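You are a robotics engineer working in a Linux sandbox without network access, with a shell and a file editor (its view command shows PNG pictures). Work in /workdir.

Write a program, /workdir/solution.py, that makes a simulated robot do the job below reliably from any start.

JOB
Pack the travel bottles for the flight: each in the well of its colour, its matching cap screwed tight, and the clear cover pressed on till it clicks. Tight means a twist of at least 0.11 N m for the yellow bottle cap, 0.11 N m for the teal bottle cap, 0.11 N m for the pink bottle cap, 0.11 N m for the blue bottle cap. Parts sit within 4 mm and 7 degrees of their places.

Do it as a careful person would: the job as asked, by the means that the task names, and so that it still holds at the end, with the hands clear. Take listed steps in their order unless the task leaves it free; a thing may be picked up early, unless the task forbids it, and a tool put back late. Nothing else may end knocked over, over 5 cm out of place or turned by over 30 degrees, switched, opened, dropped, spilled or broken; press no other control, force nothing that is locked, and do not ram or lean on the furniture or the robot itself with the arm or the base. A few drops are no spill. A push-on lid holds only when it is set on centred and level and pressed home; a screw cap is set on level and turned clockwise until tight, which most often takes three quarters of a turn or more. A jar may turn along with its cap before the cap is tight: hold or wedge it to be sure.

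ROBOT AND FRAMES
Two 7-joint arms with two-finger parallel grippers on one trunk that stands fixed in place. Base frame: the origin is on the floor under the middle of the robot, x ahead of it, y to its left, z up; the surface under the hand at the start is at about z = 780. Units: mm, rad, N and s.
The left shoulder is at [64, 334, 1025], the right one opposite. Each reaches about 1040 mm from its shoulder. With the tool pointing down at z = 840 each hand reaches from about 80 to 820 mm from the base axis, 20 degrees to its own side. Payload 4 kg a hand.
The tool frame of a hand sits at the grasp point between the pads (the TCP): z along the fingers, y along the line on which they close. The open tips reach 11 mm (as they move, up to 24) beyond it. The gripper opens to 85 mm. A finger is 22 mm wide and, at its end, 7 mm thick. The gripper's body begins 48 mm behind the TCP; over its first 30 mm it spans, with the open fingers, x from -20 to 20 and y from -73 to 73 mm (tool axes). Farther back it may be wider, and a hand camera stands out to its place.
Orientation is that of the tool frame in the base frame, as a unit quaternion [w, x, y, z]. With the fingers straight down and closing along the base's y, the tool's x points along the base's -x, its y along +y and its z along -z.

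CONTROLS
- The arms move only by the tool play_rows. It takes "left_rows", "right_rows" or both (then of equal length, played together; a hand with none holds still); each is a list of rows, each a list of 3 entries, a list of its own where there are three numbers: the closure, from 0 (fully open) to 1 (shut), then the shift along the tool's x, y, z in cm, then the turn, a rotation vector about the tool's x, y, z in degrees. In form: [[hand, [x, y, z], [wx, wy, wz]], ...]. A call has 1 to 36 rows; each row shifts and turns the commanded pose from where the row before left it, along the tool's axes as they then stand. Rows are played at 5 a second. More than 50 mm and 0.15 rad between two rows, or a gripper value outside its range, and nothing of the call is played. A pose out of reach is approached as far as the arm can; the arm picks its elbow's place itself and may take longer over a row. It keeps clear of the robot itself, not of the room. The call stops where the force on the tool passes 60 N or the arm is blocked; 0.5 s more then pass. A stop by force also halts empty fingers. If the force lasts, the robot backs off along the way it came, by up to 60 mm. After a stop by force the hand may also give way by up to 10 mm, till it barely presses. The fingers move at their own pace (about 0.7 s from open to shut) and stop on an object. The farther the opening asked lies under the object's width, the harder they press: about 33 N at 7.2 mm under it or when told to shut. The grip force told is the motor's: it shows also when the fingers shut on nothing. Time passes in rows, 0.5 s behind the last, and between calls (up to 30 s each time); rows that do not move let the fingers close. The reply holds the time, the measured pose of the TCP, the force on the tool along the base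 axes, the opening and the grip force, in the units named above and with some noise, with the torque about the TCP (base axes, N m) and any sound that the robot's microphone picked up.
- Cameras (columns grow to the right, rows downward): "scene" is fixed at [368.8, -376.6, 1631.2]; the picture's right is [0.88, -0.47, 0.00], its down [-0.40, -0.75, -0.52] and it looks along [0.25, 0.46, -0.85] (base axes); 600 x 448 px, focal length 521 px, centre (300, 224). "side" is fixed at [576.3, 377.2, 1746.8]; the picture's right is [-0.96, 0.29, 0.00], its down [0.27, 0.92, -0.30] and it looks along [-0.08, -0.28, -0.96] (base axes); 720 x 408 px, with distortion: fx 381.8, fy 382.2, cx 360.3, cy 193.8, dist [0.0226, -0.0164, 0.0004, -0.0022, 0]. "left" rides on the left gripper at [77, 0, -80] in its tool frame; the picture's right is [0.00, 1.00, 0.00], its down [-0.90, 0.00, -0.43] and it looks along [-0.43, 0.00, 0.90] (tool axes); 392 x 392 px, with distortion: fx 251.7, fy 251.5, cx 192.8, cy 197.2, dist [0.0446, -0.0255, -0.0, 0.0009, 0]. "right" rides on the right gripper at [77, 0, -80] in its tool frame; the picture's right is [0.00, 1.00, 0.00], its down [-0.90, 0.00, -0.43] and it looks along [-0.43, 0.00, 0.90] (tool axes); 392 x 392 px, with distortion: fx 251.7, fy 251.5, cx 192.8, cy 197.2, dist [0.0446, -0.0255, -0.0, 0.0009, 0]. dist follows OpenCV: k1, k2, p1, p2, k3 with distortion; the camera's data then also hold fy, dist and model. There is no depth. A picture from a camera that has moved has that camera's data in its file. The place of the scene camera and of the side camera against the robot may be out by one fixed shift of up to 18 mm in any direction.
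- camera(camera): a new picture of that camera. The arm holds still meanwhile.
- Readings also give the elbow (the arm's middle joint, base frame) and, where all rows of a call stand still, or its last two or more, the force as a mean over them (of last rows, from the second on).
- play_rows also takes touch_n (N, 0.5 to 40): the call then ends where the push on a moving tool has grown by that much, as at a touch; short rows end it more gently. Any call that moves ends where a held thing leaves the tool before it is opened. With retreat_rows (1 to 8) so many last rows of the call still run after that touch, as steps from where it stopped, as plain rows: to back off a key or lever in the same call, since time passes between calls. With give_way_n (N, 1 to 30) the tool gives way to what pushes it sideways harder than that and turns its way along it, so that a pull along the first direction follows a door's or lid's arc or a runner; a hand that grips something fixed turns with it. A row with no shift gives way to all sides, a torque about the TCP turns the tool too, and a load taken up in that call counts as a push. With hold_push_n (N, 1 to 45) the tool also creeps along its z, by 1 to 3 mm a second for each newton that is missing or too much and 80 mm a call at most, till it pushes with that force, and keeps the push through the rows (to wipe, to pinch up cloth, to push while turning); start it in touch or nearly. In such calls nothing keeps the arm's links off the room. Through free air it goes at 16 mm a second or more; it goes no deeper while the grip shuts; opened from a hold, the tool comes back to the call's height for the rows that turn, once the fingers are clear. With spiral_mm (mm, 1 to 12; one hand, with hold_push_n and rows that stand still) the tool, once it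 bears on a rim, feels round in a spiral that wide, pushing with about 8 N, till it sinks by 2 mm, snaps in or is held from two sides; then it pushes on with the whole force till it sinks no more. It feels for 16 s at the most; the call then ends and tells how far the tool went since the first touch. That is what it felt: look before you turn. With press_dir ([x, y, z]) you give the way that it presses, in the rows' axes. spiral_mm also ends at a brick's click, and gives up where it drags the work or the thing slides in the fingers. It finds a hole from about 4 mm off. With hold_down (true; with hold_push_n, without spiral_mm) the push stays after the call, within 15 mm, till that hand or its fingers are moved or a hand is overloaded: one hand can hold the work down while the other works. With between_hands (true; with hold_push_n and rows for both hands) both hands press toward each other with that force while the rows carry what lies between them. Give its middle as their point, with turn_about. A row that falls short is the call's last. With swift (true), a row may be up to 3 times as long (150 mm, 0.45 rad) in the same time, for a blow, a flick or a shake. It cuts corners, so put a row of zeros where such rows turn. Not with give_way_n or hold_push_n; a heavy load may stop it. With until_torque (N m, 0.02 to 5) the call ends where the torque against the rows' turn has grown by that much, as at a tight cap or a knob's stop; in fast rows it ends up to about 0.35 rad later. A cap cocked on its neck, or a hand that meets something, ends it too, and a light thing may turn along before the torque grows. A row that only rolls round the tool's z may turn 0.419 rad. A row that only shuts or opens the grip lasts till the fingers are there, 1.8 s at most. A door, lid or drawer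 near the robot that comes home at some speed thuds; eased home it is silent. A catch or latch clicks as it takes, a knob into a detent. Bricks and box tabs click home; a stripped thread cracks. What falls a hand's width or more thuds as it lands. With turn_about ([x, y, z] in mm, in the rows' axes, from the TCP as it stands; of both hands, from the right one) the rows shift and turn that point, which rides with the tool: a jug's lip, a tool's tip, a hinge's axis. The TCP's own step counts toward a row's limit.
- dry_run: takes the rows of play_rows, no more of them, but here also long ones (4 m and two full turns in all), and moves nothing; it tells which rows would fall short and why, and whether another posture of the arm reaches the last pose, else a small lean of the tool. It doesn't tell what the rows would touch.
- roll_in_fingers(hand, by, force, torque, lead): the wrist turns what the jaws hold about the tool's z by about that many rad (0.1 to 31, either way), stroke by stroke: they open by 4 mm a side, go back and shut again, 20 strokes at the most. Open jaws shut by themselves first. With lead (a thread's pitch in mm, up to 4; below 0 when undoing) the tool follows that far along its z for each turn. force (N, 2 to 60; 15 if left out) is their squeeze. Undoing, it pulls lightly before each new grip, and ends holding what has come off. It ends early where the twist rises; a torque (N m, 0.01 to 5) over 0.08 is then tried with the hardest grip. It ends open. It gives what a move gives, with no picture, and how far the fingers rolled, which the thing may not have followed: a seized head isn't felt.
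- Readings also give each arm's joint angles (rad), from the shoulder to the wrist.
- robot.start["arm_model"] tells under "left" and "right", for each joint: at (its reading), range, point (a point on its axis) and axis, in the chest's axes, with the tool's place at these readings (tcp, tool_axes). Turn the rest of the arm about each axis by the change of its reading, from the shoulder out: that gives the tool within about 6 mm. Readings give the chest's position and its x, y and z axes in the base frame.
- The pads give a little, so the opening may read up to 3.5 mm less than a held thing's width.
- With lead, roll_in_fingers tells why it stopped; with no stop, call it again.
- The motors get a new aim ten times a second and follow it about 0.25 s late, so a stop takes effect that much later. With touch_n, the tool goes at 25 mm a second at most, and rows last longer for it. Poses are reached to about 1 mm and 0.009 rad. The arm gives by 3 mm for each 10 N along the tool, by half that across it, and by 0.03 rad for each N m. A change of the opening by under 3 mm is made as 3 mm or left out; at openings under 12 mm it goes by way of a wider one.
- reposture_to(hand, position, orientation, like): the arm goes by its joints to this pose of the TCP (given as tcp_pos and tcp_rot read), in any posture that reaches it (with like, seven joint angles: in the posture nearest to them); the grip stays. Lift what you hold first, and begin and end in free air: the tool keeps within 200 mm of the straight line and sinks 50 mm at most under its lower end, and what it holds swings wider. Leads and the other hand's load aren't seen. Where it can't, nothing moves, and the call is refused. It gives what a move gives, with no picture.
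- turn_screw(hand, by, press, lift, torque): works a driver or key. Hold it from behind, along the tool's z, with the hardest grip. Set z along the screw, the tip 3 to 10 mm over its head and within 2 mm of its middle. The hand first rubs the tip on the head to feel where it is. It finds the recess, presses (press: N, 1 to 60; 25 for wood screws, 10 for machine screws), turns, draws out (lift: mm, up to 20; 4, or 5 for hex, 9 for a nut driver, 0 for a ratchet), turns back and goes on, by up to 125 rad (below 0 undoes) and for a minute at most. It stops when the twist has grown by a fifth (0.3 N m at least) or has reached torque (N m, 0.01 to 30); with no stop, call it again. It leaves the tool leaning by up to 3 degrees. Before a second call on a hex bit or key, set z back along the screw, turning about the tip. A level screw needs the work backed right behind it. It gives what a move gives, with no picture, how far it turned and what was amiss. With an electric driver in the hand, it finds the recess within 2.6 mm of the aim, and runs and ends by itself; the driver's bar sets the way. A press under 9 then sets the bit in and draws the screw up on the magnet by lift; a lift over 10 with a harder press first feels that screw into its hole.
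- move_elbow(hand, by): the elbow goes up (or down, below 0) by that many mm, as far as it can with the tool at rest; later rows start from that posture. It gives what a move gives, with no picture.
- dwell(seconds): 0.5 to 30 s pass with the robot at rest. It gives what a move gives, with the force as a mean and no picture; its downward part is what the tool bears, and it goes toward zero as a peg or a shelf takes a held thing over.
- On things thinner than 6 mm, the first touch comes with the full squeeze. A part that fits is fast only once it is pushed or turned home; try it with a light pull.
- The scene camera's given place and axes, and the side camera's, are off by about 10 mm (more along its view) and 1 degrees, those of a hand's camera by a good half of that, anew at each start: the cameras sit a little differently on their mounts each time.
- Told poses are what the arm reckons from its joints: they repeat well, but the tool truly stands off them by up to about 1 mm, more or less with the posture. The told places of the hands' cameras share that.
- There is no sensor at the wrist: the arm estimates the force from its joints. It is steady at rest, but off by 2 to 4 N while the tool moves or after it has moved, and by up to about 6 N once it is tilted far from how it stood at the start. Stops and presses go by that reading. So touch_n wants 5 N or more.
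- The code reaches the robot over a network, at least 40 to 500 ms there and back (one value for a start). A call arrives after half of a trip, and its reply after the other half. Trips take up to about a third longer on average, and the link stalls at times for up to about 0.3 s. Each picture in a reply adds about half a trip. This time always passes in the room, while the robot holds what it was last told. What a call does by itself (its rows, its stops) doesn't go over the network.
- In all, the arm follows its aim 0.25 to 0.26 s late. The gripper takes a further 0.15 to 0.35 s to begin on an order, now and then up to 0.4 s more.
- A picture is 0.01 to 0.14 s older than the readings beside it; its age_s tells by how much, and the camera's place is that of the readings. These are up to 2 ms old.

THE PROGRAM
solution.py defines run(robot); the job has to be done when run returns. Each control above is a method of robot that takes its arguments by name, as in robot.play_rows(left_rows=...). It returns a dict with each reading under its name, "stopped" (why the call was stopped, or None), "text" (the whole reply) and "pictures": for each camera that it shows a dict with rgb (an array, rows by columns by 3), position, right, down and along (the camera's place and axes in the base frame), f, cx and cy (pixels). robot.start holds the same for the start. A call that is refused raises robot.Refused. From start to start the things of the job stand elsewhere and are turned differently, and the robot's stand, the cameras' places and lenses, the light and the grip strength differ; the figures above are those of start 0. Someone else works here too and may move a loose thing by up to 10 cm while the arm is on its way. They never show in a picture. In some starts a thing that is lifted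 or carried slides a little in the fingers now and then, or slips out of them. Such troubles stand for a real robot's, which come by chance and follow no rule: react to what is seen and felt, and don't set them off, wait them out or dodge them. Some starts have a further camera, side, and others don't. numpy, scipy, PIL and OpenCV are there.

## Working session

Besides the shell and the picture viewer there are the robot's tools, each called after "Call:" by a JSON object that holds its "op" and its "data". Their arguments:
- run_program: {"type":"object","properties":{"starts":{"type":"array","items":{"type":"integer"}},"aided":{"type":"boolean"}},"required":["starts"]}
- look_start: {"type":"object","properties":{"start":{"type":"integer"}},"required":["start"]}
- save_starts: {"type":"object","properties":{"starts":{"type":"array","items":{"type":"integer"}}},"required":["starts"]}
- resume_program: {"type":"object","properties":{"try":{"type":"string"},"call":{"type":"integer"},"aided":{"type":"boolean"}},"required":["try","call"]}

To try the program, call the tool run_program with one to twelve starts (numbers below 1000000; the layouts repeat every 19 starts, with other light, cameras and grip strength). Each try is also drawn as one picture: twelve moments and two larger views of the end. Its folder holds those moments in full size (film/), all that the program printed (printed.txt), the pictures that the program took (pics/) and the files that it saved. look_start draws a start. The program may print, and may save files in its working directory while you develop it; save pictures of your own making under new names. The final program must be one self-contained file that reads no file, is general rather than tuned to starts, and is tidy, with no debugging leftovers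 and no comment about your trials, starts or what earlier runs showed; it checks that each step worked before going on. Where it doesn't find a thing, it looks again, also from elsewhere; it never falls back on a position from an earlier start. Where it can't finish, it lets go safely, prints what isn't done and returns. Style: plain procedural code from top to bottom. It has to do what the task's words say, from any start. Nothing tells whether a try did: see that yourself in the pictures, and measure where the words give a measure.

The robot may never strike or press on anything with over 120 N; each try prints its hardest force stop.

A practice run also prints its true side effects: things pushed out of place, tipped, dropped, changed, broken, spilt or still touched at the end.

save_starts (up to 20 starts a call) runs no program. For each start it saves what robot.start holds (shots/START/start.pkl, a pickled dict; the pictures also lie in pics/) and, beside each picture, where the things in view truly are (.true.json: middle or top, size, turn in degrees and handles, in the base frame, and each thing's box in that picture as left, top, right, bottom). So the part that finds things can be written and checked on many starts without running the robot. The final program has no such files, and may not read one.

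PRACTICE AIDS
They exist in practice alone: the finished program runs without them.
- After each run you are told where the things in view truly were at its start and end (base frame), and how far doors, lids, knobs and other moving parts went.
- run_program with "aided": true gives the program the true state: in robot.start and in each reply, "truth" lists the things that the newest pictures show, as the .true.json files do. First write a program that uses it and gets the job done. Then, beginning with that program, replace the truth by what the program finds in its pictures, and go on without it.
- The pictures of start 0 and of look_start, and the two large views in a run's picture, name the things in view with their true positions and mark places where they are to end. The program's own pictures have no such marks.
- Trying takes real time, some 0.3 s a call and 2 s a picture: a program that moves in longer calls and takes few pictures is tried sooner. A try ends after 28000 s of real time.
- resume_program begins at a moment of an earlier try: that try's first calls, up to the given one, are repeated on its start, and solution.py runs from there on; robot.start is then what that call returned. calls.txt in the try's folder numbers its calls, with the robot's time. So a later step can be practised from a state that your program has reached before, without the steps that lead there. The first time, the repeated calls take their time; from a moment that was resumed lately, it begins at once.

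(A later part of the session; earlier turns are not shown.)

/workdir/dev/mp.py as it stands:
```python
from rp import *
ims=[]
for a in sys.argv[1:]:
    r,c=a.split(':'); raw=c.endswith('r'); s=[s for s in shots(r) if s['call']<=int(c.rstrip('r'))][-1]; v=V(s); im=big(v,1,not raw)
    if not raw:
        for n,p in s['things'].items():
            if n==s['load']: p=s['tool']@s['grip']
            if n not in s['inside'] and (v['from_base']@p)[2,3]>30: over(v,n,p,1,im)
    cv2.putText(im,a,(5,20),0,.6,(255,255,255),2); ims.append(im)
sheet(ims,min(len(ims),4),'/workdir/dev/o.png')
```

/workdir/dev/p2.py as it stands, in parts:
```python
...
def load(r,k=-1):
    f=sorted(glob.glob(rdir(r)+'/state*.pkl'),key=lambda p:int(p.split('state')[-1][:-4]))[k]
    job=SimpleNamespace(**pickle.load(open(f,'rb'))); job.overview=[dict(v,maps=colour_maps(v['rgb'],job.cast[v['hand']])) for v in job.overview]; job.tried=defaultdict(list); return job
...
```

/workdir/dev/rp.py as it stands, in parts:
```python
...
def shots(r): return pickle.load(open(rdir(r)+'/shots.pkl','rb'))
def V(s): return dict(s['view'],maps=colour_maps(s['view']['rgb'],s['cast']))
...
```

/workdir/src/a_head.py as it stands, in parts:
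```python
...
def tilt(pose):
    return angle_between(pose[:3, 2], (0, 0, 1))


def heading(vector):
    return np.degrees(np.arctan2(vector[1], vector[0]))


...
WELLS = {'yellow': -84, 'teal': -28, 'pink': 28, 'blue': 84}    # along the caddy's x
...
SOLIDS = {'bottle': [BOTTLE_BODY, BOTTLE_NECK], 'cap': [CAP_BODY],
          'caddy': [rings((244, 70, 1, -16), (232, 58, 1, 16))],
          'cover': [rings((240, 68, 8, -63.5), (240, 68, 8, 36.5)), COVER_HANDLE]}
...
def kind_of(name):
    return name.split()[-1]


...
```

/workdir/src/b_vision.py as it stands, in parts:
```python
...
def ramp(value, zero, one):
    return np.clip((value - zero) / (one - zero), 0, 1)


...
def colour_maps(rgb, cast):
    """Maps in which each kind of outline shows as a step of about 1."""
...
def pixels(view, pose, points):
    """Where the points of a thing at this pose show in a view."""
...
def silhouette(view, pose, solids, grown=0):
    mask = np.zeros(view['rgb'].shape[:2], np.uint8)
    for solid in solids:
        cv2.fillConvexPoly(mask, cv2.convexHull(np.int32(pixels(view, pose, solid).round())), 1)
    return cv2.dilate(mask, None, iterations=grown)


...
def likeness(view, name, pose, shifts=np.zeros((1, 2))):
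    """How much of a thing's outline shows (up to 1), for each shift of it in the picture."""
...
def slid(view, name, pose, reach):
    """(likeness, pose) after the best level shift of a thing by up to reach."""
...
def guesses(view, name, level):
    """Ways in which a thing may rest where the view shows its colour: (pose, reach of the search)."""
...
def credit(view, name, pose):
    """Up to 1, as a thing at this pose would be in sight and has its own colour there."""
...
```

Call:
{"op": "run_program", "data": {"starts": [81,400,404,410,419,420,422,434,442,449,452,471], "aided": true}}

```text
start 81: the program ran to its end; ended at 1149 s after 544 calls; force stops 0; side effects: none; picture: runs/038_start81/film.png
truly, at the start (base frame, mm): bottle caddy middle [645.0, -160.0, 805.0], turned -90.0 degrees; yellow travel bottle middle [436.0, -454.0, 798.0], turned 9.0 degrees; teal travel bottle middle [439.0, -385.0, 798.0], turned -161.0 degrees; pink travel bottle middle [595.0, -460.0, 834.0], turned -90.0 degrees; blue travel bottle middle [705.0, -370.0, 834.0], turned -90.0 degrees; yellow bottle cap middle [498.0, -112.0, 795.0], turned -169.0 degrees; teal bottle cap middle [501.0, 211.0, 796.0], turned -90.0 degrees; pink bottle cap middle [498.0, 97.0, 795.0], turned 62.0 degrees; blue bottle cap middle [565.0, 100.0, 799.0], turned -90.0 degrees; clear caddy cover middle [745.0, 120.0, 852.0], turned -90.0 degrees; grey felt board middle [675.0, -160.0, 784.0], turned -90.0 degrees
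truly, at the end (base frame, mm): bottle caddy middle [644.0, -159.0, 805.0], turned -91.0 degrees; yellow travel bottle middle [646.0, -75.0, 842.0], turned 175.0 degrees; teal travel bottle middle [645.0, -131.0, 842.0], turned 85.0 degrees; pink travel bottle middle [643.0, -187.0, 842.0], turned -5.0 degrees; blue travel bottle middle [642.0, -243.0, 842.0], turned -95.0 degrees; yellow bottle cap middle [646.0, -75.0, 880.0], turned 161.0 degrees; teal bottle cap middle [645.0, -131.0, 880.0], turned -174.0 degrees; pink bottle cap middle [643.0, -187.0, 880.0], turned 13.0 degrees; blue bottle cap middle [642.0, -243.0, 880.0], turned -131.0 degrees; clear caddy cover middle [644.0, -159.0, 861.0], turned -91.0 degrees; iron heat dial middle [795.0, -685.0, 865.0], turned to 0.0 degrees (shut 0.0, open 270.0); denim shorts middle [800.0, 491.0, 783.0], its own corners (two of the hem, then the upper outer ends) [[510.0, 301.0, 782.0], [1090.0, 301.0, 782.0], [988.0, 669.0, 783.0], [613.0, 669.0, 786.0]], the middle of its top edge [800.0, 669.0, 782.0], 100% lying open
truly, parts that move: iron heat dial turns from 0 (shut) to 270 (open) degrees: 0 at the start, 0 to 0 on the way, 0 at the end; left hasp turns from 0 (shut) to 100 (open) degrees: 100 at the start, 100 to 100 on the way, 100 at the end
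inside 9 calls 544 pics 84 cpu 92 ['94:teal bottle does not show where it shoul', '188:hand met something on its way down'] 2 []

start 400: the program ran to its end; ended at 995 s after 621 calls; force stops 0; side effects: none; picture: runs/038_start400/film.png
truly, at the start (base frame, mm): bottle caddy middle [645.0, -160.0, 805.0], turned -90.0 degrees; yellow travel bottle middle [705.0, -460.0, 834.0], turned -90.0 degrees; teal travel bottle middle [595.0, -370.0, 834.0], turned -90.0 degrees; pink travel bottle middle [595.0, -460.0, 834.0], turned -90.0 degrees; blue travel bottle middle [438.0, -446.0, 798.0], turned 108.0 degrees; yellow bottle cap middle [500.0, 77.0, 795.0], turned -94.0 degrees; teal bottle cap middle [535.0, 250.0, 799.0], turned -33.0 degrees; pink bottle cap middle [635.0, 100.0, 799.0], turned -90.0 degrees; blue bottle cap middle [500.0, -124.0, 795.0], turned -166.0 degrees; clear caddy cover middle [745.0, 120.0, 852.0], turned -90.0 degrees; grey felt board middle [675.0, -160.0, 784.0], turned -90.0 degrees
truly, at the end (base frame, mm): bottle caddy middle [645.0, -160.0, 805.0], turned -90.0 degrees; yellow travel bottle middle [645.0, -77.0, 842.0], turned -90.0 degrees; teal travel bottle middle [645.0, -132.0, 842.0], turned -90.0 degrees; pink travel bottle middle [646.0, -189.0, 842.0], turned 0.0 degrees; blue travel bottle middle [438.0, -446.0, 798.0], turned 108.0 degrees; yellow bottle cap middle [500.0, 77.0, 795.0], turned -94.0 degrees; teal bottle cap middle [535.0, 250.0, 799.0], turned -33.0 degrees; pink bottle cap middle [635.0, 100.0, 799.0], turned -90.0 degrees; blue bottle cap middle [500.0, -124.0, 795.0], turned -166.0 degrees; clear caddy cover middle [745.0, 120.0, 852.0], turned -90.0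 degrees; denim shorts middle [800.0, 491.0, 783.0], its own corners (two of the hem, then the upper outer ends) [[510.0, 301.0, 782.0], [1090.0, 301.0, 782.0], [988.0, 669.0, 783.0], [613.0, 669.0, 786.0]], the middle of its top edge [800.0, 669.0, 782.0], 100% lying open; iron heat dial middle [795.0, -685.0, 865.0], turned to 0.0 degrees (shut 0.0, open 270.0)
truly, parts that move: iron heat dial turns from 0 (shut) to 270 (open) degrees: 0 at the start, 0 to 0 on the way, 0 at the end; left hasp turns from 0 (shut) to 100 (open) degrees: 100 at the start, 100 to 100 on the way, 100 at the end
aborted
inside 3 calls 621 pics 163 cpu 121 ['118:ped in row 25 (right hand): the held thi', '136:ped in row 6 (right hand): the held thin', '187:blue bottle is not to be seen'] 16 []

start 404: the program ran to its end; ended at 1012 s after 503 calls; force stops 0; side effects: none; picture: runs/038_start404/film.png
truly, at the start (base frame, mm): bottle caddy middle [645.0, -160.0, 805.0], turned -90.0 degrees; yellow travel bottle middle [436.0, -454.0, 798.0], turned 9.0 degrees; teal travel bottle middle [439.0, -385.0, 798.0], turned -161.0 degrees; pink travel bottle middle [595.0, -460.0, 834.0], turned -90.0 degrees; blue travel bottle middle [705.0, -370.0, 834.0], turned -90.0 degrees; yellow bottle cap middle [498.0, -112.0, 795.0], turned -169.0 degrees; teal bottle cap middle [501.0, 211.0, 796.0], turned -90.0 degrees; pink bottle cap middle [498.0, 97.0, 795.0], turned 62.0 degrees; blue bottle cap middle [565.0, 100.0, 799.0], turned -90.0 degrees; clear caddy cover middle [745.0, 120.0, 852.0], turned -90.0 degrees; grey felt board middle [675.0, -160.0, 784.0], turned -90.0 degrees
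truly, at the end (base frame, mm): bottle caddy middle [644.0, -161.0, 805.0], turned -90.0 degrees; yellow travel bottle middle [644.0, -77.0, 842.0], turned 176.0 degrees; teal travel bottle middle [644.0, -132.0, 842.0], turned -94.0 degrees; pink travel bottle middle [644.0, -188.0, 842.0], turned -4.0 degrees; blue travel bottle middle [644.0, -244.0, 842.0], turned -94.0 degrees; yellow bottle cap middle [644.0, -77.0, 881.0], turned -121.0 degrees; teal bottle cap middle [644.0, -132.0, 880.0], turned -153.0 degrees; pink bottle cap middle [644.0, -188.0, 880.0], turned 0.0 degrees; blue bottle cap middle [644.0, -244.0, 880.0], turned -141.0 degrees; clear caddy cover middle [644.0, -161.0, 861.0], turned -90.0 degrees; iron heat dial middle [795.0, -685.0, 865.0], turned to 0.0 degrees (shut 0.0, open 270.0); denim shorts middle [800.0, 491.0, 783.0], its own corners (two of the hem, then the upper outer ends) [[510.0, 301.0, 782.0], [1090.0, 301.0, 782.0], [988.0, 669.0, 783.0], [613.0, 669.0, 786.0]], the middle of its top edge [800.0, 669.0, 782.0], 100% lying open
truly, parts that move: iron heat dial turns from 0 (shut) to 270 (open) degrees: 0 at the start, 0 to 0 on the way, 0 at the end
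inside 9 calls 503 pics 78 cpu 83 ['207:fingers did not get the yellow cap'] 1 []

start 410: the program ran to its end; ended at 887 s after 425 calls; force stops 0; side effects: none; picture: runs/038_start410/film.png
truly, at the start (base frame, mm): bottle caddy middle [645.0, -10.0, 805.0], turned -90.0 degrees; yellow travel bottle middle [705.0, -310.0, 834.0], turned -90.0 degrees; teal travel bottle middle [595.0, -220.0, 834.0], turned -90.0 degrees; pink travel bottle middle [595.0, -310.0, 834.0], turned -90.0 degrees; blue travel bottle middle [705.0, -220.0, 834.0], turned -90.0 degrees; yellow bottle cap middle [575.0, 180.0, 799.0], turned -90.0 degrees; teal bottle cap middle [500.0, 202.0, 795.0], turned 82.0 degrees; pink bottle cap middle [495.0, 377.0, 794.0], turned 104.0 degrees; blue bottle cap middle [568.0, 414.0, 799.0], turned 154.0 degrees; clear caddy cover middle [745.0, 270.0, 852.0], turned -90.0 degrees; middle table drawer middle [480.0, -120.0, 664.0], slid to 0.0 (shut 0.0, open 340.0); grey felt board middle [675.0, -10.0, 784.0], turned -90.0 degrees
truly, at the end (base frame, mm): bottle caddy middle [646.0, -12.0, 805.0], turned -91.0 degrees; yellow travel bottle middle [647.0, 72.0, 842.0], turned -5.0 degrees; teal travel bottle middle [646.0, 16.0, 842.0], turned -95.0 degrees; pink travel bottle middle [645.0, -40.0, 842.0], turned -5.0 degrees; blue travel bottle middle [644.0, -96.0, 842.0], turned -95.0 degrees; yellow bottle cap middle [647.0, 72.0, 880.0], turned -80.0 degrees; teal bottle cap middle [646.0, 16.0, 880.0], turned 100.0 degrees; pink bottle cap middle [645.0, -40.0, 880.0], turned 20.0 degrees; blue bottle cap middle [644.0, -96.0, 880.0], turned 97.0 degrees; clear caddy cover middle [646.0,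 -12.0, 861.0], turned -91.0 degrees; iron heat dial middle [795.0, -535.0, 865.0], turned to 0.0 degrees (shut 0.0, open 270.0); iron middle [780.0, -535.0, 862.0], turned 0.0 degrees; silicone iron rest middle [780.0, -535.0, 783.0], turned 0.0 degrees
truly, parts that move: middle table drawer slides from 0 (shut) to 340 (open) mm: 0 at the start, 0 to 0 on the way, 0 at the end; left hasp turns from 0 (shut) to 100 (open) degrees: 100 at the start, 100 to 100 on the way, 100 at the end; iron heat dial turns from 0 (shut) to 270 (open) degrees: 0 at the start, 0 to 0 on the way, 0 at the end
inside 9 calls 425 pics 65 cpu 70 [] 0 []

start 419: the program ran to its end; ended at 1093 s after 493 calls; force stops 0; side effects: none; picture: runs/038_start419/film.png
truly, at the start (base frame, mm): bottle caddy middle [645.0, -160.0, 805.0], turned -90.0 degrees; yellow travel bottle middle [705.0, -460.0, 834.0], turned -90.0 degrees; teal travel bottle middle [595.0, -370.0, 834.0], turned -90.0 degrees; pink travel bottle middle [595.0, -460.0, 834.0], turned -90.0 degrees; blue travel bottle middle [438.0, -446.0, 798.0], turned 108.0 degrees; yellow bottle cap middle [500.0, 77.0, 795.0], turned -94.0 degrees; teal bottle cap middle [535.0, 250.0, 799.0], turned -33.0 degrees; pink bottle cap middle [635.0, 100.0, 799.0], turned -90.0 degrees; blue bottle cap middle [500.0, -124.0, 795.0], turned -166.0 degrees; clear caddy cover middle [745.0, 120.0, 852.0], turned -90.0 degrees; grey felt board middle [675.0, -160.0, 784.0], turned -90.0 degrees
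truly, at the end (base frame, mm): bottle caddy middle [647.0, -163.0, 805.0], turned -91.0 degrees; yellow travel bottle middle [648.0, -79.0, 842.0], turned 85.0 degrees; teal travel bottle middle [647.0, -135.0, 842.0], turned -95.0 degrees; pink travel bottle middle [646.0, -191.0, 842.0], turned -5.0 degrees; blue travel bottle middle [645.0, -247.0, 842.0], turned 85.0 degrees; yellow bottle cap middle [648.0, -79.0, 880.0], turned -136.0 degrees; teal bottle cap middle [647.0, -135.0, 880.0], turned 22.0 degrees; pink bottle cap middle [646.0, -191.0, 880.0], turned -171.0 degrees; blue bottle cap middle [645.0, -247.0, 880.0], turned 147.0 degrees; clear caddy cover middle [647.0, -163.0, 861.0], turned -91.0 degrees; denim shorts middle [800.0, 491.0, 783.0], its own corners (two of the hem, then the upper outer ends) [[510.0, 301.0, 782.0], [1090.0, 301.0, 782.0], [988.0, 669.0, 783.0], [613.0, 669.0, 786.0]], the middle of its top edge [800.0, 669.0, 782.0], 100% lying open
truly, parts that move: iron heat dial turns from 0 (shut) to 270 (open) degrees: 0 at the start, 0 to 0 on the way, 0 at the end
inside 9 calls 493 pics 76 cpu 80 ['118:ped in row 23 (right hand): the held thi', '334:ped in row 14 (right hand): the held thi'] 2 []

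start 420: the program ran to its end; ended at 918 s after 443 calls; force stops 0; side effects: none; picture: runs/038_start420/film.png
truly, at the start (base frame, mm): bottle caddy middle [595.0, -10.0, 805.0], turned -90.0 degrees; yellow travel bottle middle [655.0, -310.0, 834.0], turned -90.0 degrees; teal travel bottle middle [545.0, -220.0, 834.0], turned -90.0 degrees; pink travel bottle middle [545.0, -310.0, 834.0], turned -90.0 degrees; blue travel bottle middle [655.0, -220.0, 834.0], turned -90.0 degrees; yellow bottle cap middle [504.0, 392.0, 799.0], turned 157.0 degrees; teal bottle cap middle [447.0, 378.0, 795.0], turned 137.0 degrees; pink bottle cap middle [561.0, 395.0, 799.0], turned 55.0 degrees; blue bottle cap middle [446.0, 106.0, 794.0], turned 177.0 degrees; clear caddy cover middle [695.0, 270.0, 852.0], turned -90.0 degrees; grey felt board middle [625.0, -10.0, 784.0], turned -90.0 degrees
truly, at the end (base frame, mm): bottle caddy middle [596.0, -10.0, 805.0], turned -91.0 degrees; yellow travel bottle middle [598.0, 74.0, 842.0], turned -5.0 degrees; teal travel bottle middle [597.0, 18.0, 842.0], turned -95.0 degrees; pink travel bottle middle [595.0, -38.0, 842.0], turned -4.0 degrees; blue travel bottle middle [594.0, -94.0, 842.0], turned -95.0 degrees; yellow bottle cap middle [598.0, 74.0, 880.0], turned 149.0 degrees; teal bottle cap middle [597.0, 18.0, 880.0], turned 135.0 degrees; pink bottle cap middle [595.0, -38.0, 880.0], turned 24.0 degrees; blue bottle cap middle [594.0, -94.0, 880.0], turned 128.0 degrees; clear caddy cover middle [596.0, -10.0, 861.0], turned -91.0 degrees; left hasp middle [444.0, -740.0, 873.0], turned to 100.0 degrees (shut 0.0, open 100.0); iron heat dial middle [745.0, -535.0, 865.0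], turned to 0.0 degrees (shut 0.0, open 270.0); iron middle [730.0, -535.0, 862.0], turned 0.0 degrees; silicone iron rest middle [730.0, -535.0, 783.0], turned 0.0 degrees; denim shorts middle [750.0, 641.0, 783.0], its own corners (two of the hem, then the upper outer ends) [[460.0, 451.0, 782.0], [1040.0, 451.0, 782.0], [938.0, 819.0, 783.0], [563.0, 819.0, 786.0]], the middle of its top edge [750.0, 819.0, 782.0], 100% lying open
truly, parts that move: left hasp turns from 0 (shut) to 100 (open) degrees: 100 at the start, 100 to 100 on the way, 100 at the end; iron heat dial turns from 0 (shut) to 270 (open) degrees: 0 at the start, 0 to 0 on the way, 0 at the end
inside 9 calls 443 pics 66 cpu 73 ['83:ped in row 1 (right hand): the held thin'] 1 []

start 422: the program ran to its end; ended at 932 s after 410 calls; force stops 1, the hardest at 60 N; side effects: none; picture: runs/038_start422/film.png
truly, at the start (base frame, mm): bottle caddy middle [605.0, -1.0, 805.0], turned -92.0 degrees; yellow travel bottle middle [653.0, -303.0, 834.0], turned -92.0 degrees; teal travel bottle middle [547.0, -208.0, 834.0], turned -92.0 degrees; pink travel bottle middle [543.0, -298.0, 834.0], turned -92.0 degrees; blue travel bottle middle [657.0, -213.0, 834.0], turned -92.0 degrees; yellow bottle cap middle [583.0, 413.0, 799.0], turned 84.0 degrees; teal bottle cap middle [549.0, 332.0, 799.0], turned -92.0 degrees; pink bottle cap middle [606.0, 260.0, 799.0], turned -92.0 degrees; blue bottle cap middle [531.0, 413.0, 799.0], turned -138.0 degrees; clear caddy cover middle [716.0, 275.0, 852.0], turned -92.0 degrees; grey felt board middle [635.0, -2.0, 784.0], turned -92.0 degrees
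truly, at the end (base frame, mm): bottle caddy middle [606.0, -1.0, 805.0], turned -93.0 degrees; yellow travel bottle middle [610.0, 83.0, 842.0], turned -7.0 degrees; teal travel bottle middle [608.0, 27.0, 842.0], turned -97.0 degrees; pink travel bottle middle [605.0, -29.0, 842.0], turned -7.0 degrees; blue travel bottle middle [603.0, -85.0, 842.0], turned -97.0 degrees; yellow bottle cap middle [610.0, 83.0, 880.0], turned 64.0 degrees; teal bottle cap middle [608.0, 27.0, 880.0], turned -96.0 degrees; pink bottle cap middle [605.0, -29.0, 880.0], turned -52.0 degrees; blue bottle cap middle [603.0, -85.0, 880.0], turned -159.0 degrees; clear caddy cover middle [606.0, -1.0, 861.0], turned -93.0 degrees; left hasp middle [494.0, -740.0, 873.0], turned to 100.0 degrees (shut 0.0, open 100.0); iron heat dial middle [795.0, -535.0, 865.0], turned to 0.0 degrees (shut 0.0, open 270.0); iron middle [780.0, -535.0, 862.0], turned 0.0 degrees; silicone iron rest middle [780.0, -535.0, 783.0], turned 0.0 degrees
truly, parts that move: iron heat dial turns from 0 (shut) to 270 (open) degrees: 0 at the start, 0 to 0 on the way, 0 at the end; left hasp turns from 0 (shut) to 100 (open) degrees: 100 at the start, 100 to 100 on the way, 100 at the end
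inside 9 calls 410 pics 62 cpu 64 ['99:ped in row 8 (right hand): the force on ', '100:ped in row 3 (right hand): the held thin'] 2 []

start 434: the program ran to its end; ended at 851 s after 394 calls; force stops 0; side effects: none; picture: runs/038_start434/film.png
truly, at the start (base frame, mm): bottle caddy middle [654.0, -7.0, 805.0], turned -91.0 degrees; yellow travel bottle middle [711.0, -308.0, 834.0], turned -91.0 degrees; teal travel bottle middle [602.0, -216.0, 834.0], turned -91.0 degrees; pink travel bottle middle [601.0, -306.0, 834.0], turned -91.0 degrees; blue travel bottle middle [712.0, -218.0, 834.0], turned -91.0 degrees; yellow bottle cap middle [586.0, 184.0, 799.0], turned -91.0 degrees; teal bottle cap middle [658.0, 406.0, 799.0], turned -23.0 degrees; pink bottle cap middle [647.0, 253.0, 799.0], turned -91.0 degrees; blue bottle cap middle [577.0, 254.0, 799.0], turned -91.0 degrees; clear caddy cover middle [757.0, 272.0, 852.0], turned -91.0 degrees
truly, at the end (base frame, mm): bottle caddy middle [655.0, -8.0, 805.0], turned -91.0 degrees; yellow travel bottle middle [657.0, 76.0, 842.0], turned -6.0 degrees; teal travel bottle middle [656.0, 20.0, 842.0], turned -96.0 degrees; pink travel bottle middle [654.0, -36.0, 842.0], turned -6.0 degrees; blue travel bottle middle [653.0, -92.0, 842.0], turned -96.0 degrees; yellow bottle cap middle [657.0, 76.0, 880.0], turned -81.0 degrees; teal bottle cap middle [656.0, 20.0, 880.0], turned -44.0 degrees; pink bottle cap middle [654.0, -36.0, 880.0], turned -52.0 degrees; blue bottle cap middle [653.0, -92.0, 880.0], turned -114.0 degrees; clear caddy cover middle [655.0, -8.0, 861.0], turned -91.0 degrees; iron heat dial middle [845.0, -535.0, 865.0], turned to 0.0 degrees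 (shut 0.0, open 270.0)
truly, parts that move: iron heat dial turns from 0 (shut) to 270 (open) degrees: 0 at the start, 0 to 0 on the way, 0 at the end
inside 9 calls 394 pics 59 cpu 63 [] 0 []

start 442: the program ran to its end; ended at 1167 s after 748 calls; force stops 0; side effects: none; picture: runs/038_start442/film.png
truly, at the start (base frame, mm): bottle caddy middle [645.0, -160.0, 805.0], turned -90.0 degrees; yellow travel bottle middle [436.0, -454.0, 798.0], turned 9.0 degrees; teal travel bottle middle [439.0, -385.0, 798.0], turned -161.0 degrees; pink travel bottle middle [595.0, -460.0, 834.0], turned -90.0 degrees; blue travel bottle middle [705.0, -370.0, 834.0], turned -90.0 degrees; yellow bottle cap middle [498.0, -112.0, 795.0], turned -169.0 degrees; teal bottle cap middle [501.0, 211.0, 796.0], turned -90.0 degrees; pink bottle cap middle [498.0, 97.0, 795.0], turned 62.0 degrees; blue bottle cap middle [565.0, 100.0, 799.0], turned -90.0 degrees; clear caddy cover middle [745.0, 120.0, 852.0], turned -90.0 degrees
truly, at the end (base frame, mm): bottle caddy middle [645.0, -160.0, 805.0], turned -90.0 degrees; yellow travel bottle middle [436.0, -454.0, 798.0], turned 9.0 degrees; teal travel bottle middle [439.0, -385.0, 798.0], turned -161.0 degrees; pink travel bottle middle [595.0, -460.0, 834.0], turned -90.0 degrees; blue travel bottle middle [705.0, -370.0, 834.0], turned -90.0 degrees; yellow bottle cap middle [498.0, -112.0, 795.0], turned -169.0 degrees; teal bottle cap middle [501.0, 211.0, 796.0], turned -90.0 degrees; pink bottle cap middle [498.0, 97.0, 795.0], turned 62.0 degrees; blue bottle cap middle [565.0, 100.0, 799.0], turned -90.0 degrees; clear caddy cover middle [745.0, 120.0, 852.0], turned -90.0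 degrees; iron heat dial middle [795.0, -685.0, 865.0], turned to 0.0 degrees (shut 0.0, open 270.0); denim shorts middle [800.0, 491.0, 783.0], its own corners (two of the hem, then the upper outer ends) [[510.0, 301.0, 782.0], [1090.0, 301.0, 782.0], [988.0, 669.0, 783.0], [613.0, 669.0, 786.0]], the middle of its top edge [800.0, 669.0, 782.0], 100% lying open
truly, parts that move: iron heat dial turns from 0 (shut) to 270 (open) degrees: 0 at the start, 0 to 0 on the way, 0 at the end
Stopped: the caddy is not to be seen from close by. Not done: yellow bottle, teal bottle, pink bottle, blue bottle, yellow cap, teal cap, pink cap, blue cap, cover
inside 0 calls 748 pics 216 cpu 160 ['68:views of the right camera disagree', '116:caddy is not to be seen from close by'] 15 []

start 449: the program ran to its end; ended at 951 s after 468 calls; force stops 0; side effects: none; picture: runs/038_start449/film.png
truly, at the start (base frame, mm): bottle caddy middle [695.0, -10.0, 805.0], turned -90.0 degrees; yellow travel bottle middle [755.0, -310.0, 834.0], turned -90.0 degrees; teal travel bottle middle [488.0, -296.0, 798.0], turned 81.0 degrees; pink travel bottle middle [645.0, -310.0, 834.0], turned -90.0 degrees; blue travel bottle middle [755.0, -220.0, 834.0], turned -90.0 degrees; yellow bottle cap middle [625.0, 180.0, 799.0], turned -90.0 degrees; teal bottle cap middle [548.0, 372.0, 795.0], turned 83.0 degrees; pink bottle cap middle [548.0, -9.0, 795.0], turned 121.0 degrees; blue bottle cap middle [664.0, 396.0, 799.0], turned 165.0 degrees; clear caddy cover middle [795.0, 270.0, 852.0], turned -90.0 degrees; grey felt board middle [725.0, -10.0, 784.0], turned -90.0 degrees
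truly, at the end (base frame, mm): bottle caddy middle [696.0, -11.0, 805.0], turned -91.0 degrees; yellow travel bottle middle [697.0, 73.0, 842.0], turned -95.0 degrees; teal travel bottle middle [696.0, 17.0, 842.0], turned 175.0 degrees; pink travel bottle middle [695.0, -39.0, 842.0], turned -5.0 degrees; blue travel bottle middle [695.0, -95.0, 842.0], turned -95.0 degrees; yellow bottle cap middle [697.0, 73.0, 880.0], turned -78.0 degrees; teal bottle cap middle [696.0, 17.0, 880.0], turned 14.0 degrees; pink bottle cap middle [695.0, -39.0, 880.0], turned 81.0 degrees; blue bottle cap middle [695.0, -95.0, 880.0], turned 124.0 degrees; clear caddy cover middle [696.0, -11.0, 861.0], turned -91.0 degrees; left hasp middle [544.0, -740.0, 873.0], turned to 100.0 degrees (shut 0.0, open 100.0); iron heat dial middle [845.0, -535.0, 865.0], turned to 0.0 degrees (shut 0.0, open 270.0)
truly, parts that move: left hasp turns from 0 (shut) to 100 (open) degrees: 100 at the start, 100 to 100 on the way, 100 at the end; iron heat dial turns from 0 (shut) to 270 (open) degrees: 0 at the start, 0 to 0 on the way, 0 at the end
inside 9 calls 468 pics 72 cpu 73 ['317:fingers did not get the pink cap'] 1 []

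start 452: the program ran to its end; ended at 1010 s after 427 calls; force stops 0; side effects: none; picture: runs/038_start452/film.png
truly, at the start (base frame, mm): bottle caddy middle [595.0, -110.0, 805.0], turned -90.0 degrees; yellow travel bottle middle [655.0, -410.0, 834.0], turned -90.0 degrees; teal travel bottle middle [545.0, -320.0, 834.0], turned -90.0 degrees; pink travel bottle middle [545.0, -410.0, 834.0], turned -90.0 degrees; blue travel bottle middle [655.0, -320.0, 834.0], turned -90.0 degrees; yellow bottle cap middle [448.0, 41.0, 795.0], turned -55.0 degrees; teal bottle cap middle [507.0, 309.0, 799.0], turned -174.0 degrees; pink bottle cap middle [585.0, 150.0, 799.0], turned -90.0 degrees; blue bottle cap middle [449.0, 129.0, 795.0], turned -93.0 degrees; clear caddy cover middle [695.0, 170.0, 852.0], turned -90.0 degrees; grey felt board middle [625.0, -110.0, 784.0], turned -90.0 degrees
truly, at the end (base frame, mm): bottle caddy middle [595.0, -112.0, 805.0], turned -91.0 degrees; yellow travel bottle middle [597.0, -28.0, 842.0], turned -5.0 degrees; teal travel bottle middle [596.0, -84.0, 842.0], turned -95.0 degrees; pink travel bottle middle [595.0, -140.0, 842.0], turned -5.0 degrees; blue travel bottle middle [594.0, -196.0, 842.0], turned -95.0 degrees; yellow bottle cap middle [597.0, -28.0, 880.0], turned -103.0 degrees; teal bottle cap middle [596.0, -84.0, 880.0], turned -170.0 degrees; pink bottle cap middle [595.0, -140.0, 880.0], turned -140.0 degrees; blue bottle cap middle [594.0, -196.0, 880.0], turned -137.0 degrees; clear caddy cover middle [595.0, -112.0, 861.0], turned -91.0 degrees; iron heat dial middle [745.0, -635.0, 865.0], turned to 0.0 degrees (shut 0.0, open 270.0); iron middle [730.0, -635.0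, 862.0], turned 0.0 degrees; denim shorts middle [750.0, 541.0, 783.0], its own corners (two of the hem, then the upper outer ends) [[460.0, 351.0, 782.0], [1040.0, 351.0, 782.0], [938.0, 719.0, 783.0], [563.0, 719.0, 786.0]], the middle of its top edge [750.0, 719.0, 782.0], 100% lying open; silicone iron rest middle [730.0, -635.0, 783.0], turned 0.0 degrees
truly, parts that move: iron heat dial turns from 0 (shut) to 270 (open) degrees: 0 at the start, 0 to 0 on the way, 0 at the end
inside 9 calls 427 pics 65 cpu 77 [] 0 []

start 471: the program ran to its end; ended at 977 s after 495 calls; force stops 0; side effects: none; picture: runs/038_start471/film.png
truly, at the start (base frame, mm): bottle caddy middle [595.0, -110.0, 805.0], turned -90.0 degrees; yellow travel bottle middle [655.0, -410.0, 834.0], turned -90.0 degrees; teal travel bottle middle [545.0, -320.0, 834.0], turned -90.0 degrees; pink travel bottle middle [545.0, -410.0, 834.0], turned -90.0 degrees; blue travel bottle middle [655.0, -320.0, 834.0], turned -90.0 degrees; yellow bottle cap middle [448.0, 41.0, 795.0], turned -55.0 degrees; teal bottle cap middle [507.0, 309.0, 799.0], turned -174.0 degrees; pink bottle cap middle [585.0, 150.0, 799.0], turned -90.0 degrees; blue bottle cap middle [449.0, 129.0, 795.0], turned -93.0 degrees; clear caddy cover middle [695.0, 170.0, 852.0], turned -90.0 degrees; grey felt board middle [625.0, -110.0, 784.0], turned -90.0 degrees
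truly, at the end (base frame, mm): bottle caddy middle [599.0, -109.0, 805.0], turned -92.0 degrees; yellow travel bottle middle [602.0, -25.0, 842.0], turned -6.0 degrees; teal travel bottle middle [600.0, -81.0, 842.0], turned -96.0 degrees; pink travel bottle middle [598.0, -137.0, 842.0], turned -6.0 degrees; blue travel bottle middle [596.0, -193.0, 842.0], turned -96.0 degrees; yellow bottle cap middle [602.0, -25.0, 880.0], turned -110.0 degrees; teal bottle cap middle [600.0, -81.0, 880.0], turned -177.0 degrees; pink bottle cap middle [598.0, -137.0, 880.0], turned -142.0 degrees; blue bottle cap middle [596.0, -193.0, 880.0], turned -130.0 degrees; clear caddy cover middle [599.0, -109.0, 861.0], turned -92.0 degrees; iron heat dial middle [745.0, -635.0, 865.0], turned to 0.0 degrees (shut 0.0, open 270.0); denim shorts middle [750.0, 541.0, 783.0], its own corners (two of the hem, then the upper outer ends) [[460.0, 351.0, 782.0], [1040.0, 351.0, 782.0], [938.0, 719.0, 783.0], [563.0, 719.0, 786.0]], the middle of its top edge [750.0, 719.0, 782.0], 100% lying open; iron middle [730.0, -635.0, 862.0], turned 0.0 degrees; silicone iron rest middle [730.0, -635.0, 783.0], turned 0.0 degrees; left hasp middle [444.0, -840.0, 873.0], turned to 100.0 degrees (shut 0.0, open 100.0)
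truly, parts that move: iron heat dial turns from 0 (shut) to 270 (open) degrees: 0 at the start, 0 to 0 on the way, 0 at the end; left hasp turns from 0 (shut) to 100 (open) degrees: 100 at the start, 100 to 100 on the way, 100 at the end
inside 9 calls 495 pics 76 cpu 81 ['120:ped in row 5 (right hand): the held thin', '249:ped in row 6 (left hand): the held thing', '336:pink cap slipped out of the fingers'] 3 []
```

```bash
cd /workdir/dev; ./lg 38_442 0 120 | head -30; python - <<'E'
from rp import *
for r in '38_442','38_400','38_471','38_419':
    S=shots(r); print(r,{s['view']['hand']:s['cast']*100 for s in S})
E
python mp.py 38_442:7r 38_442:13r 38_442:53r 38_442:68 38_442:38r 38_400:13r 38_400:16r 38_400:7r
```

```text
0 REPOSTURE [0.1 0.4 -0.6 1.4 0.2 1.4 2.4]
2 REPOSTURE [-0.7 0.4 -1.4 1.4 0.4 1.7 2.5]
30 STEP left
48 mount left [5.9 -3.7 1.5] [0.1 0.3 0.4] [646.1 -160.2 805.5] tilt 0.0 yaw -89.9 ERR [1.1 -0.2 0.5] T0 y-90.0
48 STEP right
68 TROUBLE the views of the right camera disagree
116 TROUBLE the caddy is not to be seen from close by
38_442 {'right': array([-6. , -9.4], dtype=float32), 'left': array([-3.9, -7.3], dtype=float32)}
38_400 {'right': array([2.4, 3.5], dtype=float32), 'left': array([3.4, 5.4], dtype=float32)}
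38_471 {'right': array([-2.9, -1.8], dtype=float32), 'left': array([-2. , -3.1], dtype=float32)}
38_419 {'right': array([-0.7, -1.6], dtype=float32), 'left': array([ 0.8, -0.1], dtype=float32)}
```

View /workdir/dev/o.png

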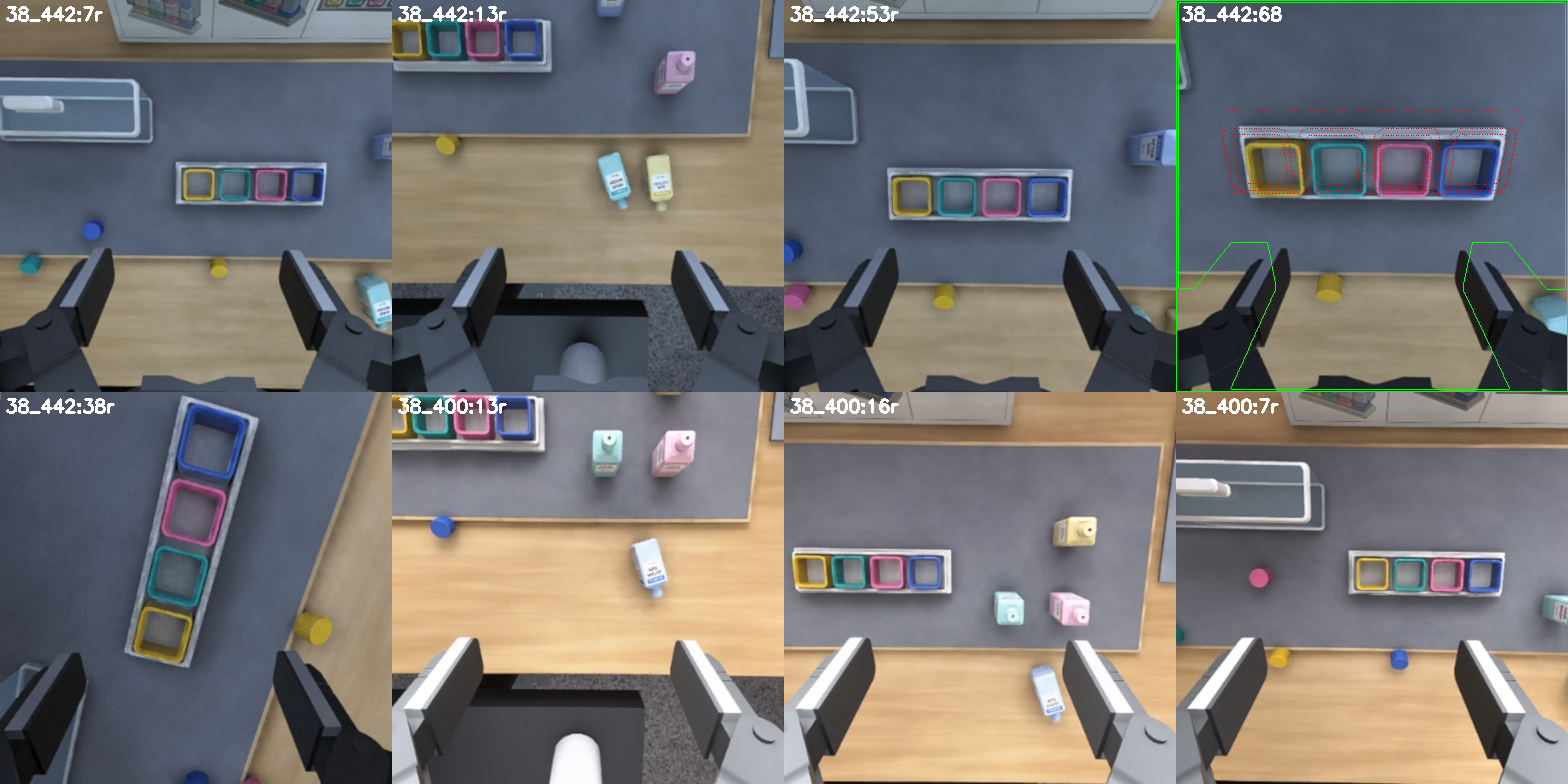

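```bash
cd /workdir/dev; grep -h " mount " ../runs/0{24,26,27,32,38}_*/log.txt | awk '{print}' | python -c "
import sys,re,numpy as np
np.set_printoptions(precision=1,suppress=True)
A=np.array([sum([x.split() for x in re.findall(r'\[([^\]]*)\]',l)[:2]],[]) for l in sys.stdin],float); print(len(A),A.std(0),A.min(0),A.max(0))"
cat > u2.py <<'E'
from rp import *
S=shots('38_400'); n='blue bottle'
P=[s for s in shots('38_419') if s['by'][-1]=='take' and n in s['things'] and tilt(s['things'][n])>80][-1]['things'][n]
for s in S:
    if s['call'] <200 and 'survey' in s['by']:
        v=V(s); p=pixels(v,P,np.zeros(3))
        if (p>0).all() and (p<392).all():
            Q=slid(v,n,P,20)[1]
            maps=v['maps']; inside = silhouette(v, Q, SOLIDS['bottle']) > v['hidden']; around = silhouette(v, Q, SOLIDS['bottle'], 8) > silhouette(v, Q, SOLIDS['bottle'], 2)
            br=ramp(maps['light'][inside] - np.median(maps['light'][around]), 0, .4)
            print(s['call'],'like %.2f credit %.2f'%(likeness(v,n,Q)[0],credit(v,n,Q)),[round(float(maps[c][inside].mean()),2) for c in WELLS],'br %.2f'%br.mean(),'spot',round(min(norm((g[0]-Q)[:2,3]) for g in guesses(v,n,s['level']))))
            for z in -38,-30,0,24,36:
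                x,y=pixels(v,Q,np.array([0,0,z])).round().astype(int); t=maps['tint'][y,x]; print('    ',v['rgb'][y,x],round(float(heading(t))),round(float(norm(t)),3),end='')
            print()
E
python u2.py; ./lg 38_422 94 112 a | cut -c1-150; ./lg 38_81 88 96
```

```text
93 [3.1 3.6 8.3 0.4 0.4 0.4] [ -5.9  -8.2 -17.9  -0.7  -0.9  -0.8] [ 8.6  8.6 19.4  0.8  1.1  0.8]
13 like 0.89 credit 0.02 [0.0, 0.12, 0.0, 0.12] br 0.89 spot 22
     [235 245 252] -126 0.092     [230 242 253] -124 0.109     [203 201 205] -112 0.049     [179 200 241] -115 0.235     [169 186 224] -112 0.235
16 like 0.95 credit 0.47 [0.0, 0.12, 0.0, 0.16] br 0.95 spot 5
     [231 241 255] -118 0.112     [225 238 249] -124 0.111     [248 246 249] -116 0.046     [174 193 229] -114 0.214     [164 177 209] -112 0.204
164 like 0.00 credit 0.00 [nan, nan, nan, nan] br nan spot 315
     [206 219 252] -111 0.184     [241 247 255] -119 0.086     [191 196 203] -119 0.083     [110 113 117] -118 0.087     [192 196 203] -118 0.082
167 like 0.47 credit 0.00 [0.0, 0.06, 0.0, 0.08] br 0.78 spot 44
     [242 247 255] -117 0.086     [244 254 255] -135 0.07494 follow blue bottle 1.00 [-1.2 0.2 -0.2] [657.6 -211.9 834.4] tilt 0.1 yaw 87.8 ERR [0.6 1.1 0.4] T0 y-92.0
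95 . r 3 {'touch_n': 10} [657.8 -211.7 858.2 -2.3 0. 0.1] w 58.1 F [0.5 1.1 1.7] Mz -0.11 
96 . r 2 [657.9 -211.7 859.2 -2.3 -0.1 0.1] w 34.6 F [0.3 1. 2.3] Mz -0.15 
97 . r 2 [657.5 -211.7 878.5 -2.3 0. -0. ] w 34.6 F [-0.9 0.7 -1.4] Mz -0.17 
99 . r 11 [526.4 -178.1 877.2 -2.1 -0.3 0.2] w 35.7 F [-0.2 0.3 0.8] Mz -0.14 STOP 8
99 TROUBLE STOP 8
100 . r 3 [526.1 -177.1 891.8 -1.9 -0.3 0.2] w 22.0 F [-0.2 0.3 -1.9] Mz -0.11 STOP 3
100 TROUBLE STOP 3
101 . r 2 [526.1 -177.1 891.9 -1.9 -0.3 0.2] w 31.8 F [-0.2 0.3 -1.9] Mz -0.14 
102 . r 3 [525.2 -177.2 946.1 -1.9 -0.3 0.2] w 31.8 F [1.5 2.5 -0.6] Mz -0.15 
104 . r 1 [525.7 -177.3 948.7 -2.1 -0.3 0.2] w 31.8 F [0.4 1.9 -0.8] Mz -0.13 
105 . r 7 [554.4 0.3 963.7 0.2 -16.9 -0.3] w 85.0 F [-0.1 0.2 -0.4] Mz 0.12 
106 see caddy 0.76 [606. 0.4 803.7] tilt 0.1 yaw -92.3 ERR [1. 1.4 -1.3] T0 y-92.0
106 STEP blue bottle
108 . r 8 [475.2 -177.1 963.3 0.1 -17.1 0.2] w 85.0 F [1. 1.1 -0.3] Mz 0.08 
109 see blue bottle 0.93 [527. -177.4 835. ] tilt 0.0 yaw -2.7 ERR [1. 0.6 1. ] T0 y-93.0
109 plan blue bottle 1 0.1s ('right', ([527. , -177.4, 859. , -2.7, 0. , -0. ]), ([602.8, -83.5, 864.7, -2.3, 0.1, -0. ]))
111 . r 1 [475.3 -176.9 963.3 0.1 -17. 0.1] w 85.0 F [1. 1.1 -0.3] Mz 0.1 
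112 . r 5 [527.4 -178.2 924.4 -3.1 0.1 0.1] w 58.4 F [1.1 0.5 1.6] Mz -0.08 
90 see teal bottle 0.84 [439.2 -384.5 797.6] tilt 89.9 yaw -77.5 ERR [0.2 0.5 -0.4] T90 y-161.0
90 plan teal bottle 1 0.0s None
90 plan teal bottle 27 0.0s None
90 plan teal bottle 18 0.1s ('right', ([426. , -388.9, 807.6, 18.9, 0.1, -0.5]), ([420. , -194. , 816. , 89.9, 0. , 0. ]))
94 TROUBLE the teal bottle does not show where it should/workdir/dev/u2.py:11: RuntimeWarning: Mean of empty slice.
  print(s['call'],'like %.2f credit %.2f'%(likeness(v,n,Q)[0],credit(v,n,Q)),[round(float(maps[c][inside].mean()),2) for c in WELLS],'br %.2f'%br.mean(),'spot',round(min(norm((g[0]-Q)[:2,3]) for g in guesses(v,n,s['level']))))
numpy/_core/_methods.py:144: RuntimeWarning: invalid value encountered in divide
  ret = ret.dtype.type(ret / rcount)
Traceback (most recent call last):
  File "/workdir/dev/u2.py", line 13, in <module>
    x,y=pixels(v,Q,np.array([0,0,z])).round().astype(int); t=maps['tint'][y,x]; print('    ',v['rgb'][y,x],round(float(heading(t))),round(float(norm(t)),3),end='')
                                                             ~~~~~~~~~~~~^^^^^
IndexError: index 392 is out of bounds for axis 1 with size 392
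```

```bash
cd /workdir/dev; grep -h "TROUBLE.*force" ../runs/038_start422/log.txt | cut -c1-300; cat > k10.py <<'E'
# dataset: views with the fitted pose of each loose bottle
from rp import *
D=[]
for d in sorted(glob.glob('../runs/02[467]_*')+glob.glob('../runs/03[28]_*')):
    r=d.split('/')[-1]; S=shots(r); known=[]
    if r=='038_start400': known=[('blue bottle',p) for p in [[s for s in shots('38_419') if s['by'][-1]=='take' and tilt(s['things']['blue bottle'])>80][-1]['things']['blue bottle']]]
    for s in S:
        if s['by'][-1]=='take':
            for n,p in s['things'].items():
                if kind_of(n)=='bottle' and n not in s['inside'] and n in s['truth'] and norm(p[:3,3]-s['truth'][n]['centre'])<3: known.append((n,p))
    seen=defaultdict(int)
    for s in S:
        if not('sighted' in s['by'] or 'survey' in s['by']): continue
        for n,t in s['truth'].items():
            P=[p for m,p in known if m==n and norm(p[:3,3]-t['centre'])<3 and abs(tilt(p)-t['tilt'])<5]
            if not P or n in s['inside']: continue
            px=pixels(s['view'],P[-1],np.zeros(3))
            if 40<px[0]<350 and 40<px[1]<240 and seen[n,tilt(P[-1])>45]<4:
                seen[n,tilt(P[-1])>45]+=1; D.append((f"{r[1:3]}_{r[9:]}:{s['call']}",n,s['view'],s['cast'],P[-1],s['level']))
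print(len(D)); pickle.dump(D,open('bottles.pkl','wb'))
E
python k10.py
cat > k11.py <<'E'
from rp import *
from multiprocessing import Pool
D=pickle.load(open('bottles.pkl','rb'))
def brighten(rgb,g):
    x=rgb*g; return np.uint8(np.where(x>220,220+35*np.tanh((x-220)/35),x)) if g>1 else rgb
def go(k):
    tag,n,v,cast,P,lev=D[k]; out=[]
    P=slid(dict(v,maps=colour_maps(v['rgb'],cast)),n,P,15)[1]
    for g in 1,1.3:
        rgb=brighten(v['rgb'],g); w=dict(v,rgb=rgb,maps=colour_maps(rgb,cast)); inside=silhouette(w,P,SOLIDS['bottle'])>w['hidden']
        M=np.array([w['maps'][c][inside] for c in WELLS])
        out.append((tag,n,g,tilt(P)>45,np.array([likeness(w,c+' bottle',P)[0] for c in WELLS]),np.array([credit(w,c+' bottle',P) for c in WELLS]),M.mean(1),(M**2).mean(1),(M**3).mean(1),np.median(rgb.max(2)[inside])))
    return out
with Pool(2) as Q: R=sum(Q.map(go,range(len(D))),[])
pickle.dump(R,open('k11.pkl','wb'))
E
time python k11.py; cat > k12.py <<'E'
import pickle,numpy as np
np.set_printoptions(precision=2,suppress=True,linewidth=200)
R=pickle.load(open('k11.pkl','rb')); W=['yellow','teal','pink','blue']
for g in 1,1.3:
  for i,c in enumerate(W):
    X=[r for r in R if r[2]==g and r[1].startswith(c)]; o=[j for j in range(4) if j!=i]; q=[0,2,5,10,50]
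    f=lambda k:np.array([(r[k][i]-r[k][o].max())/(r[k][i]+r[k][o].max()+.02) for r in X])
    print(g,c[0],len(X),'like',np.percentile([r[4][i] for r in X],q),'cred',np.percentile([r[5][i] for r in X],q),'conf',sum((r[5]*r[4])[o].max()>.45 for r in X),'rel1',np.percentile(f(6),q),'rel3',np.percentile(f(8),q),'br',np.percentile([r[9] for r in X],[50,90,98]).round())
E
python k12.py
```

```text
 99  182.9 TROUBLE stopped in row 8 (right hand): the force on the tool passed its limit at 60 N (the readings are from after the stop); the commanded pose is now the measured one
654
1 y 151 like [0.58 0.8  0.9  0.98 1.  ] cred [0.55 1.   1.   1.   1.  ] conf 0 rel1 [0.84 0.86 0.93 0.96 0.98] rel3 [0.82 0.86 0.91 0.96 0.97] br [181. 227. 240.]
1 t 174 like [0.73 0.84 0.92 0.97 1.  ] cred [0.34 1.   1.   1.   1.  ] conf 0 rel1 [0.57 0.8  0.87 0.93 0.97] rel3 [0.73 0.79 0.91 0.95 0.97] br [184. 229. 243.]
1 p 174 like [0.72 0.8  0.97 0.99 1.  ] cred [1. 1. 1. 1. 1.] conf 0 rel1 [0.94 0.95 0.96 0.96 0.97] rel3 [0.89 0.93 0.94 0.95 0.97] br [194. 220. 239.]
1 b 155 like [0.69 0.78 0.89 0.93 1.  ] cred [0.   0.03 1.   1.   1.  ] conf 0 rel1 [-0.22  0.01  0.58  0.77  0.96] rel3 [0.25 0.59 0.84 0.93 0.97] br [185. 230. 249.]
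1.3 y 151 like [0.12 0.53 0.71 0.91 0.99] cred [0.53 1.   1.   1.   1.  ] conf 0 rel1 [0.65 0.86 0.87 0.92 0.97] rel3 [0.54 0.8  0.83 0.88 0.97] br [234. 254. 254.]
1.3 t 174 like [0.65 0.76 0.83 0.91 0.99] cred [0.34 0.9  1.   1.   1.  ] conf 0 rel1 [0.51 0.69 0.8  0.88 0.97] rel3 [0.61 0.71 0.76 0.84 0.96] br [237. 254. 254.]
1.3 p 174 like [0.64 0.76 0.89 0.94 0.99] cred [0.73 1.   1.   1.   1.  ] conf 0 rel1 [0.73 0.8  0.87 0.89 0.96] rel3 [0.6  0.72 0.78 0.86 0.95] br [245. 253. 254.]
1.3 b 155 like [-0.07  0.2   0.49  0.63  0.92] cred [0.   0.   0.   0.02 1.  ] conf 7 rel1 [-0.63 -0.47 -0.32 -0.03  0.62] rel3 [-0.35 -0.16 -0.04  0.36  0.86] br [238. 254. 254.]
real	1m36.299s
user	2m56.492s
sys	0m11.404s
```

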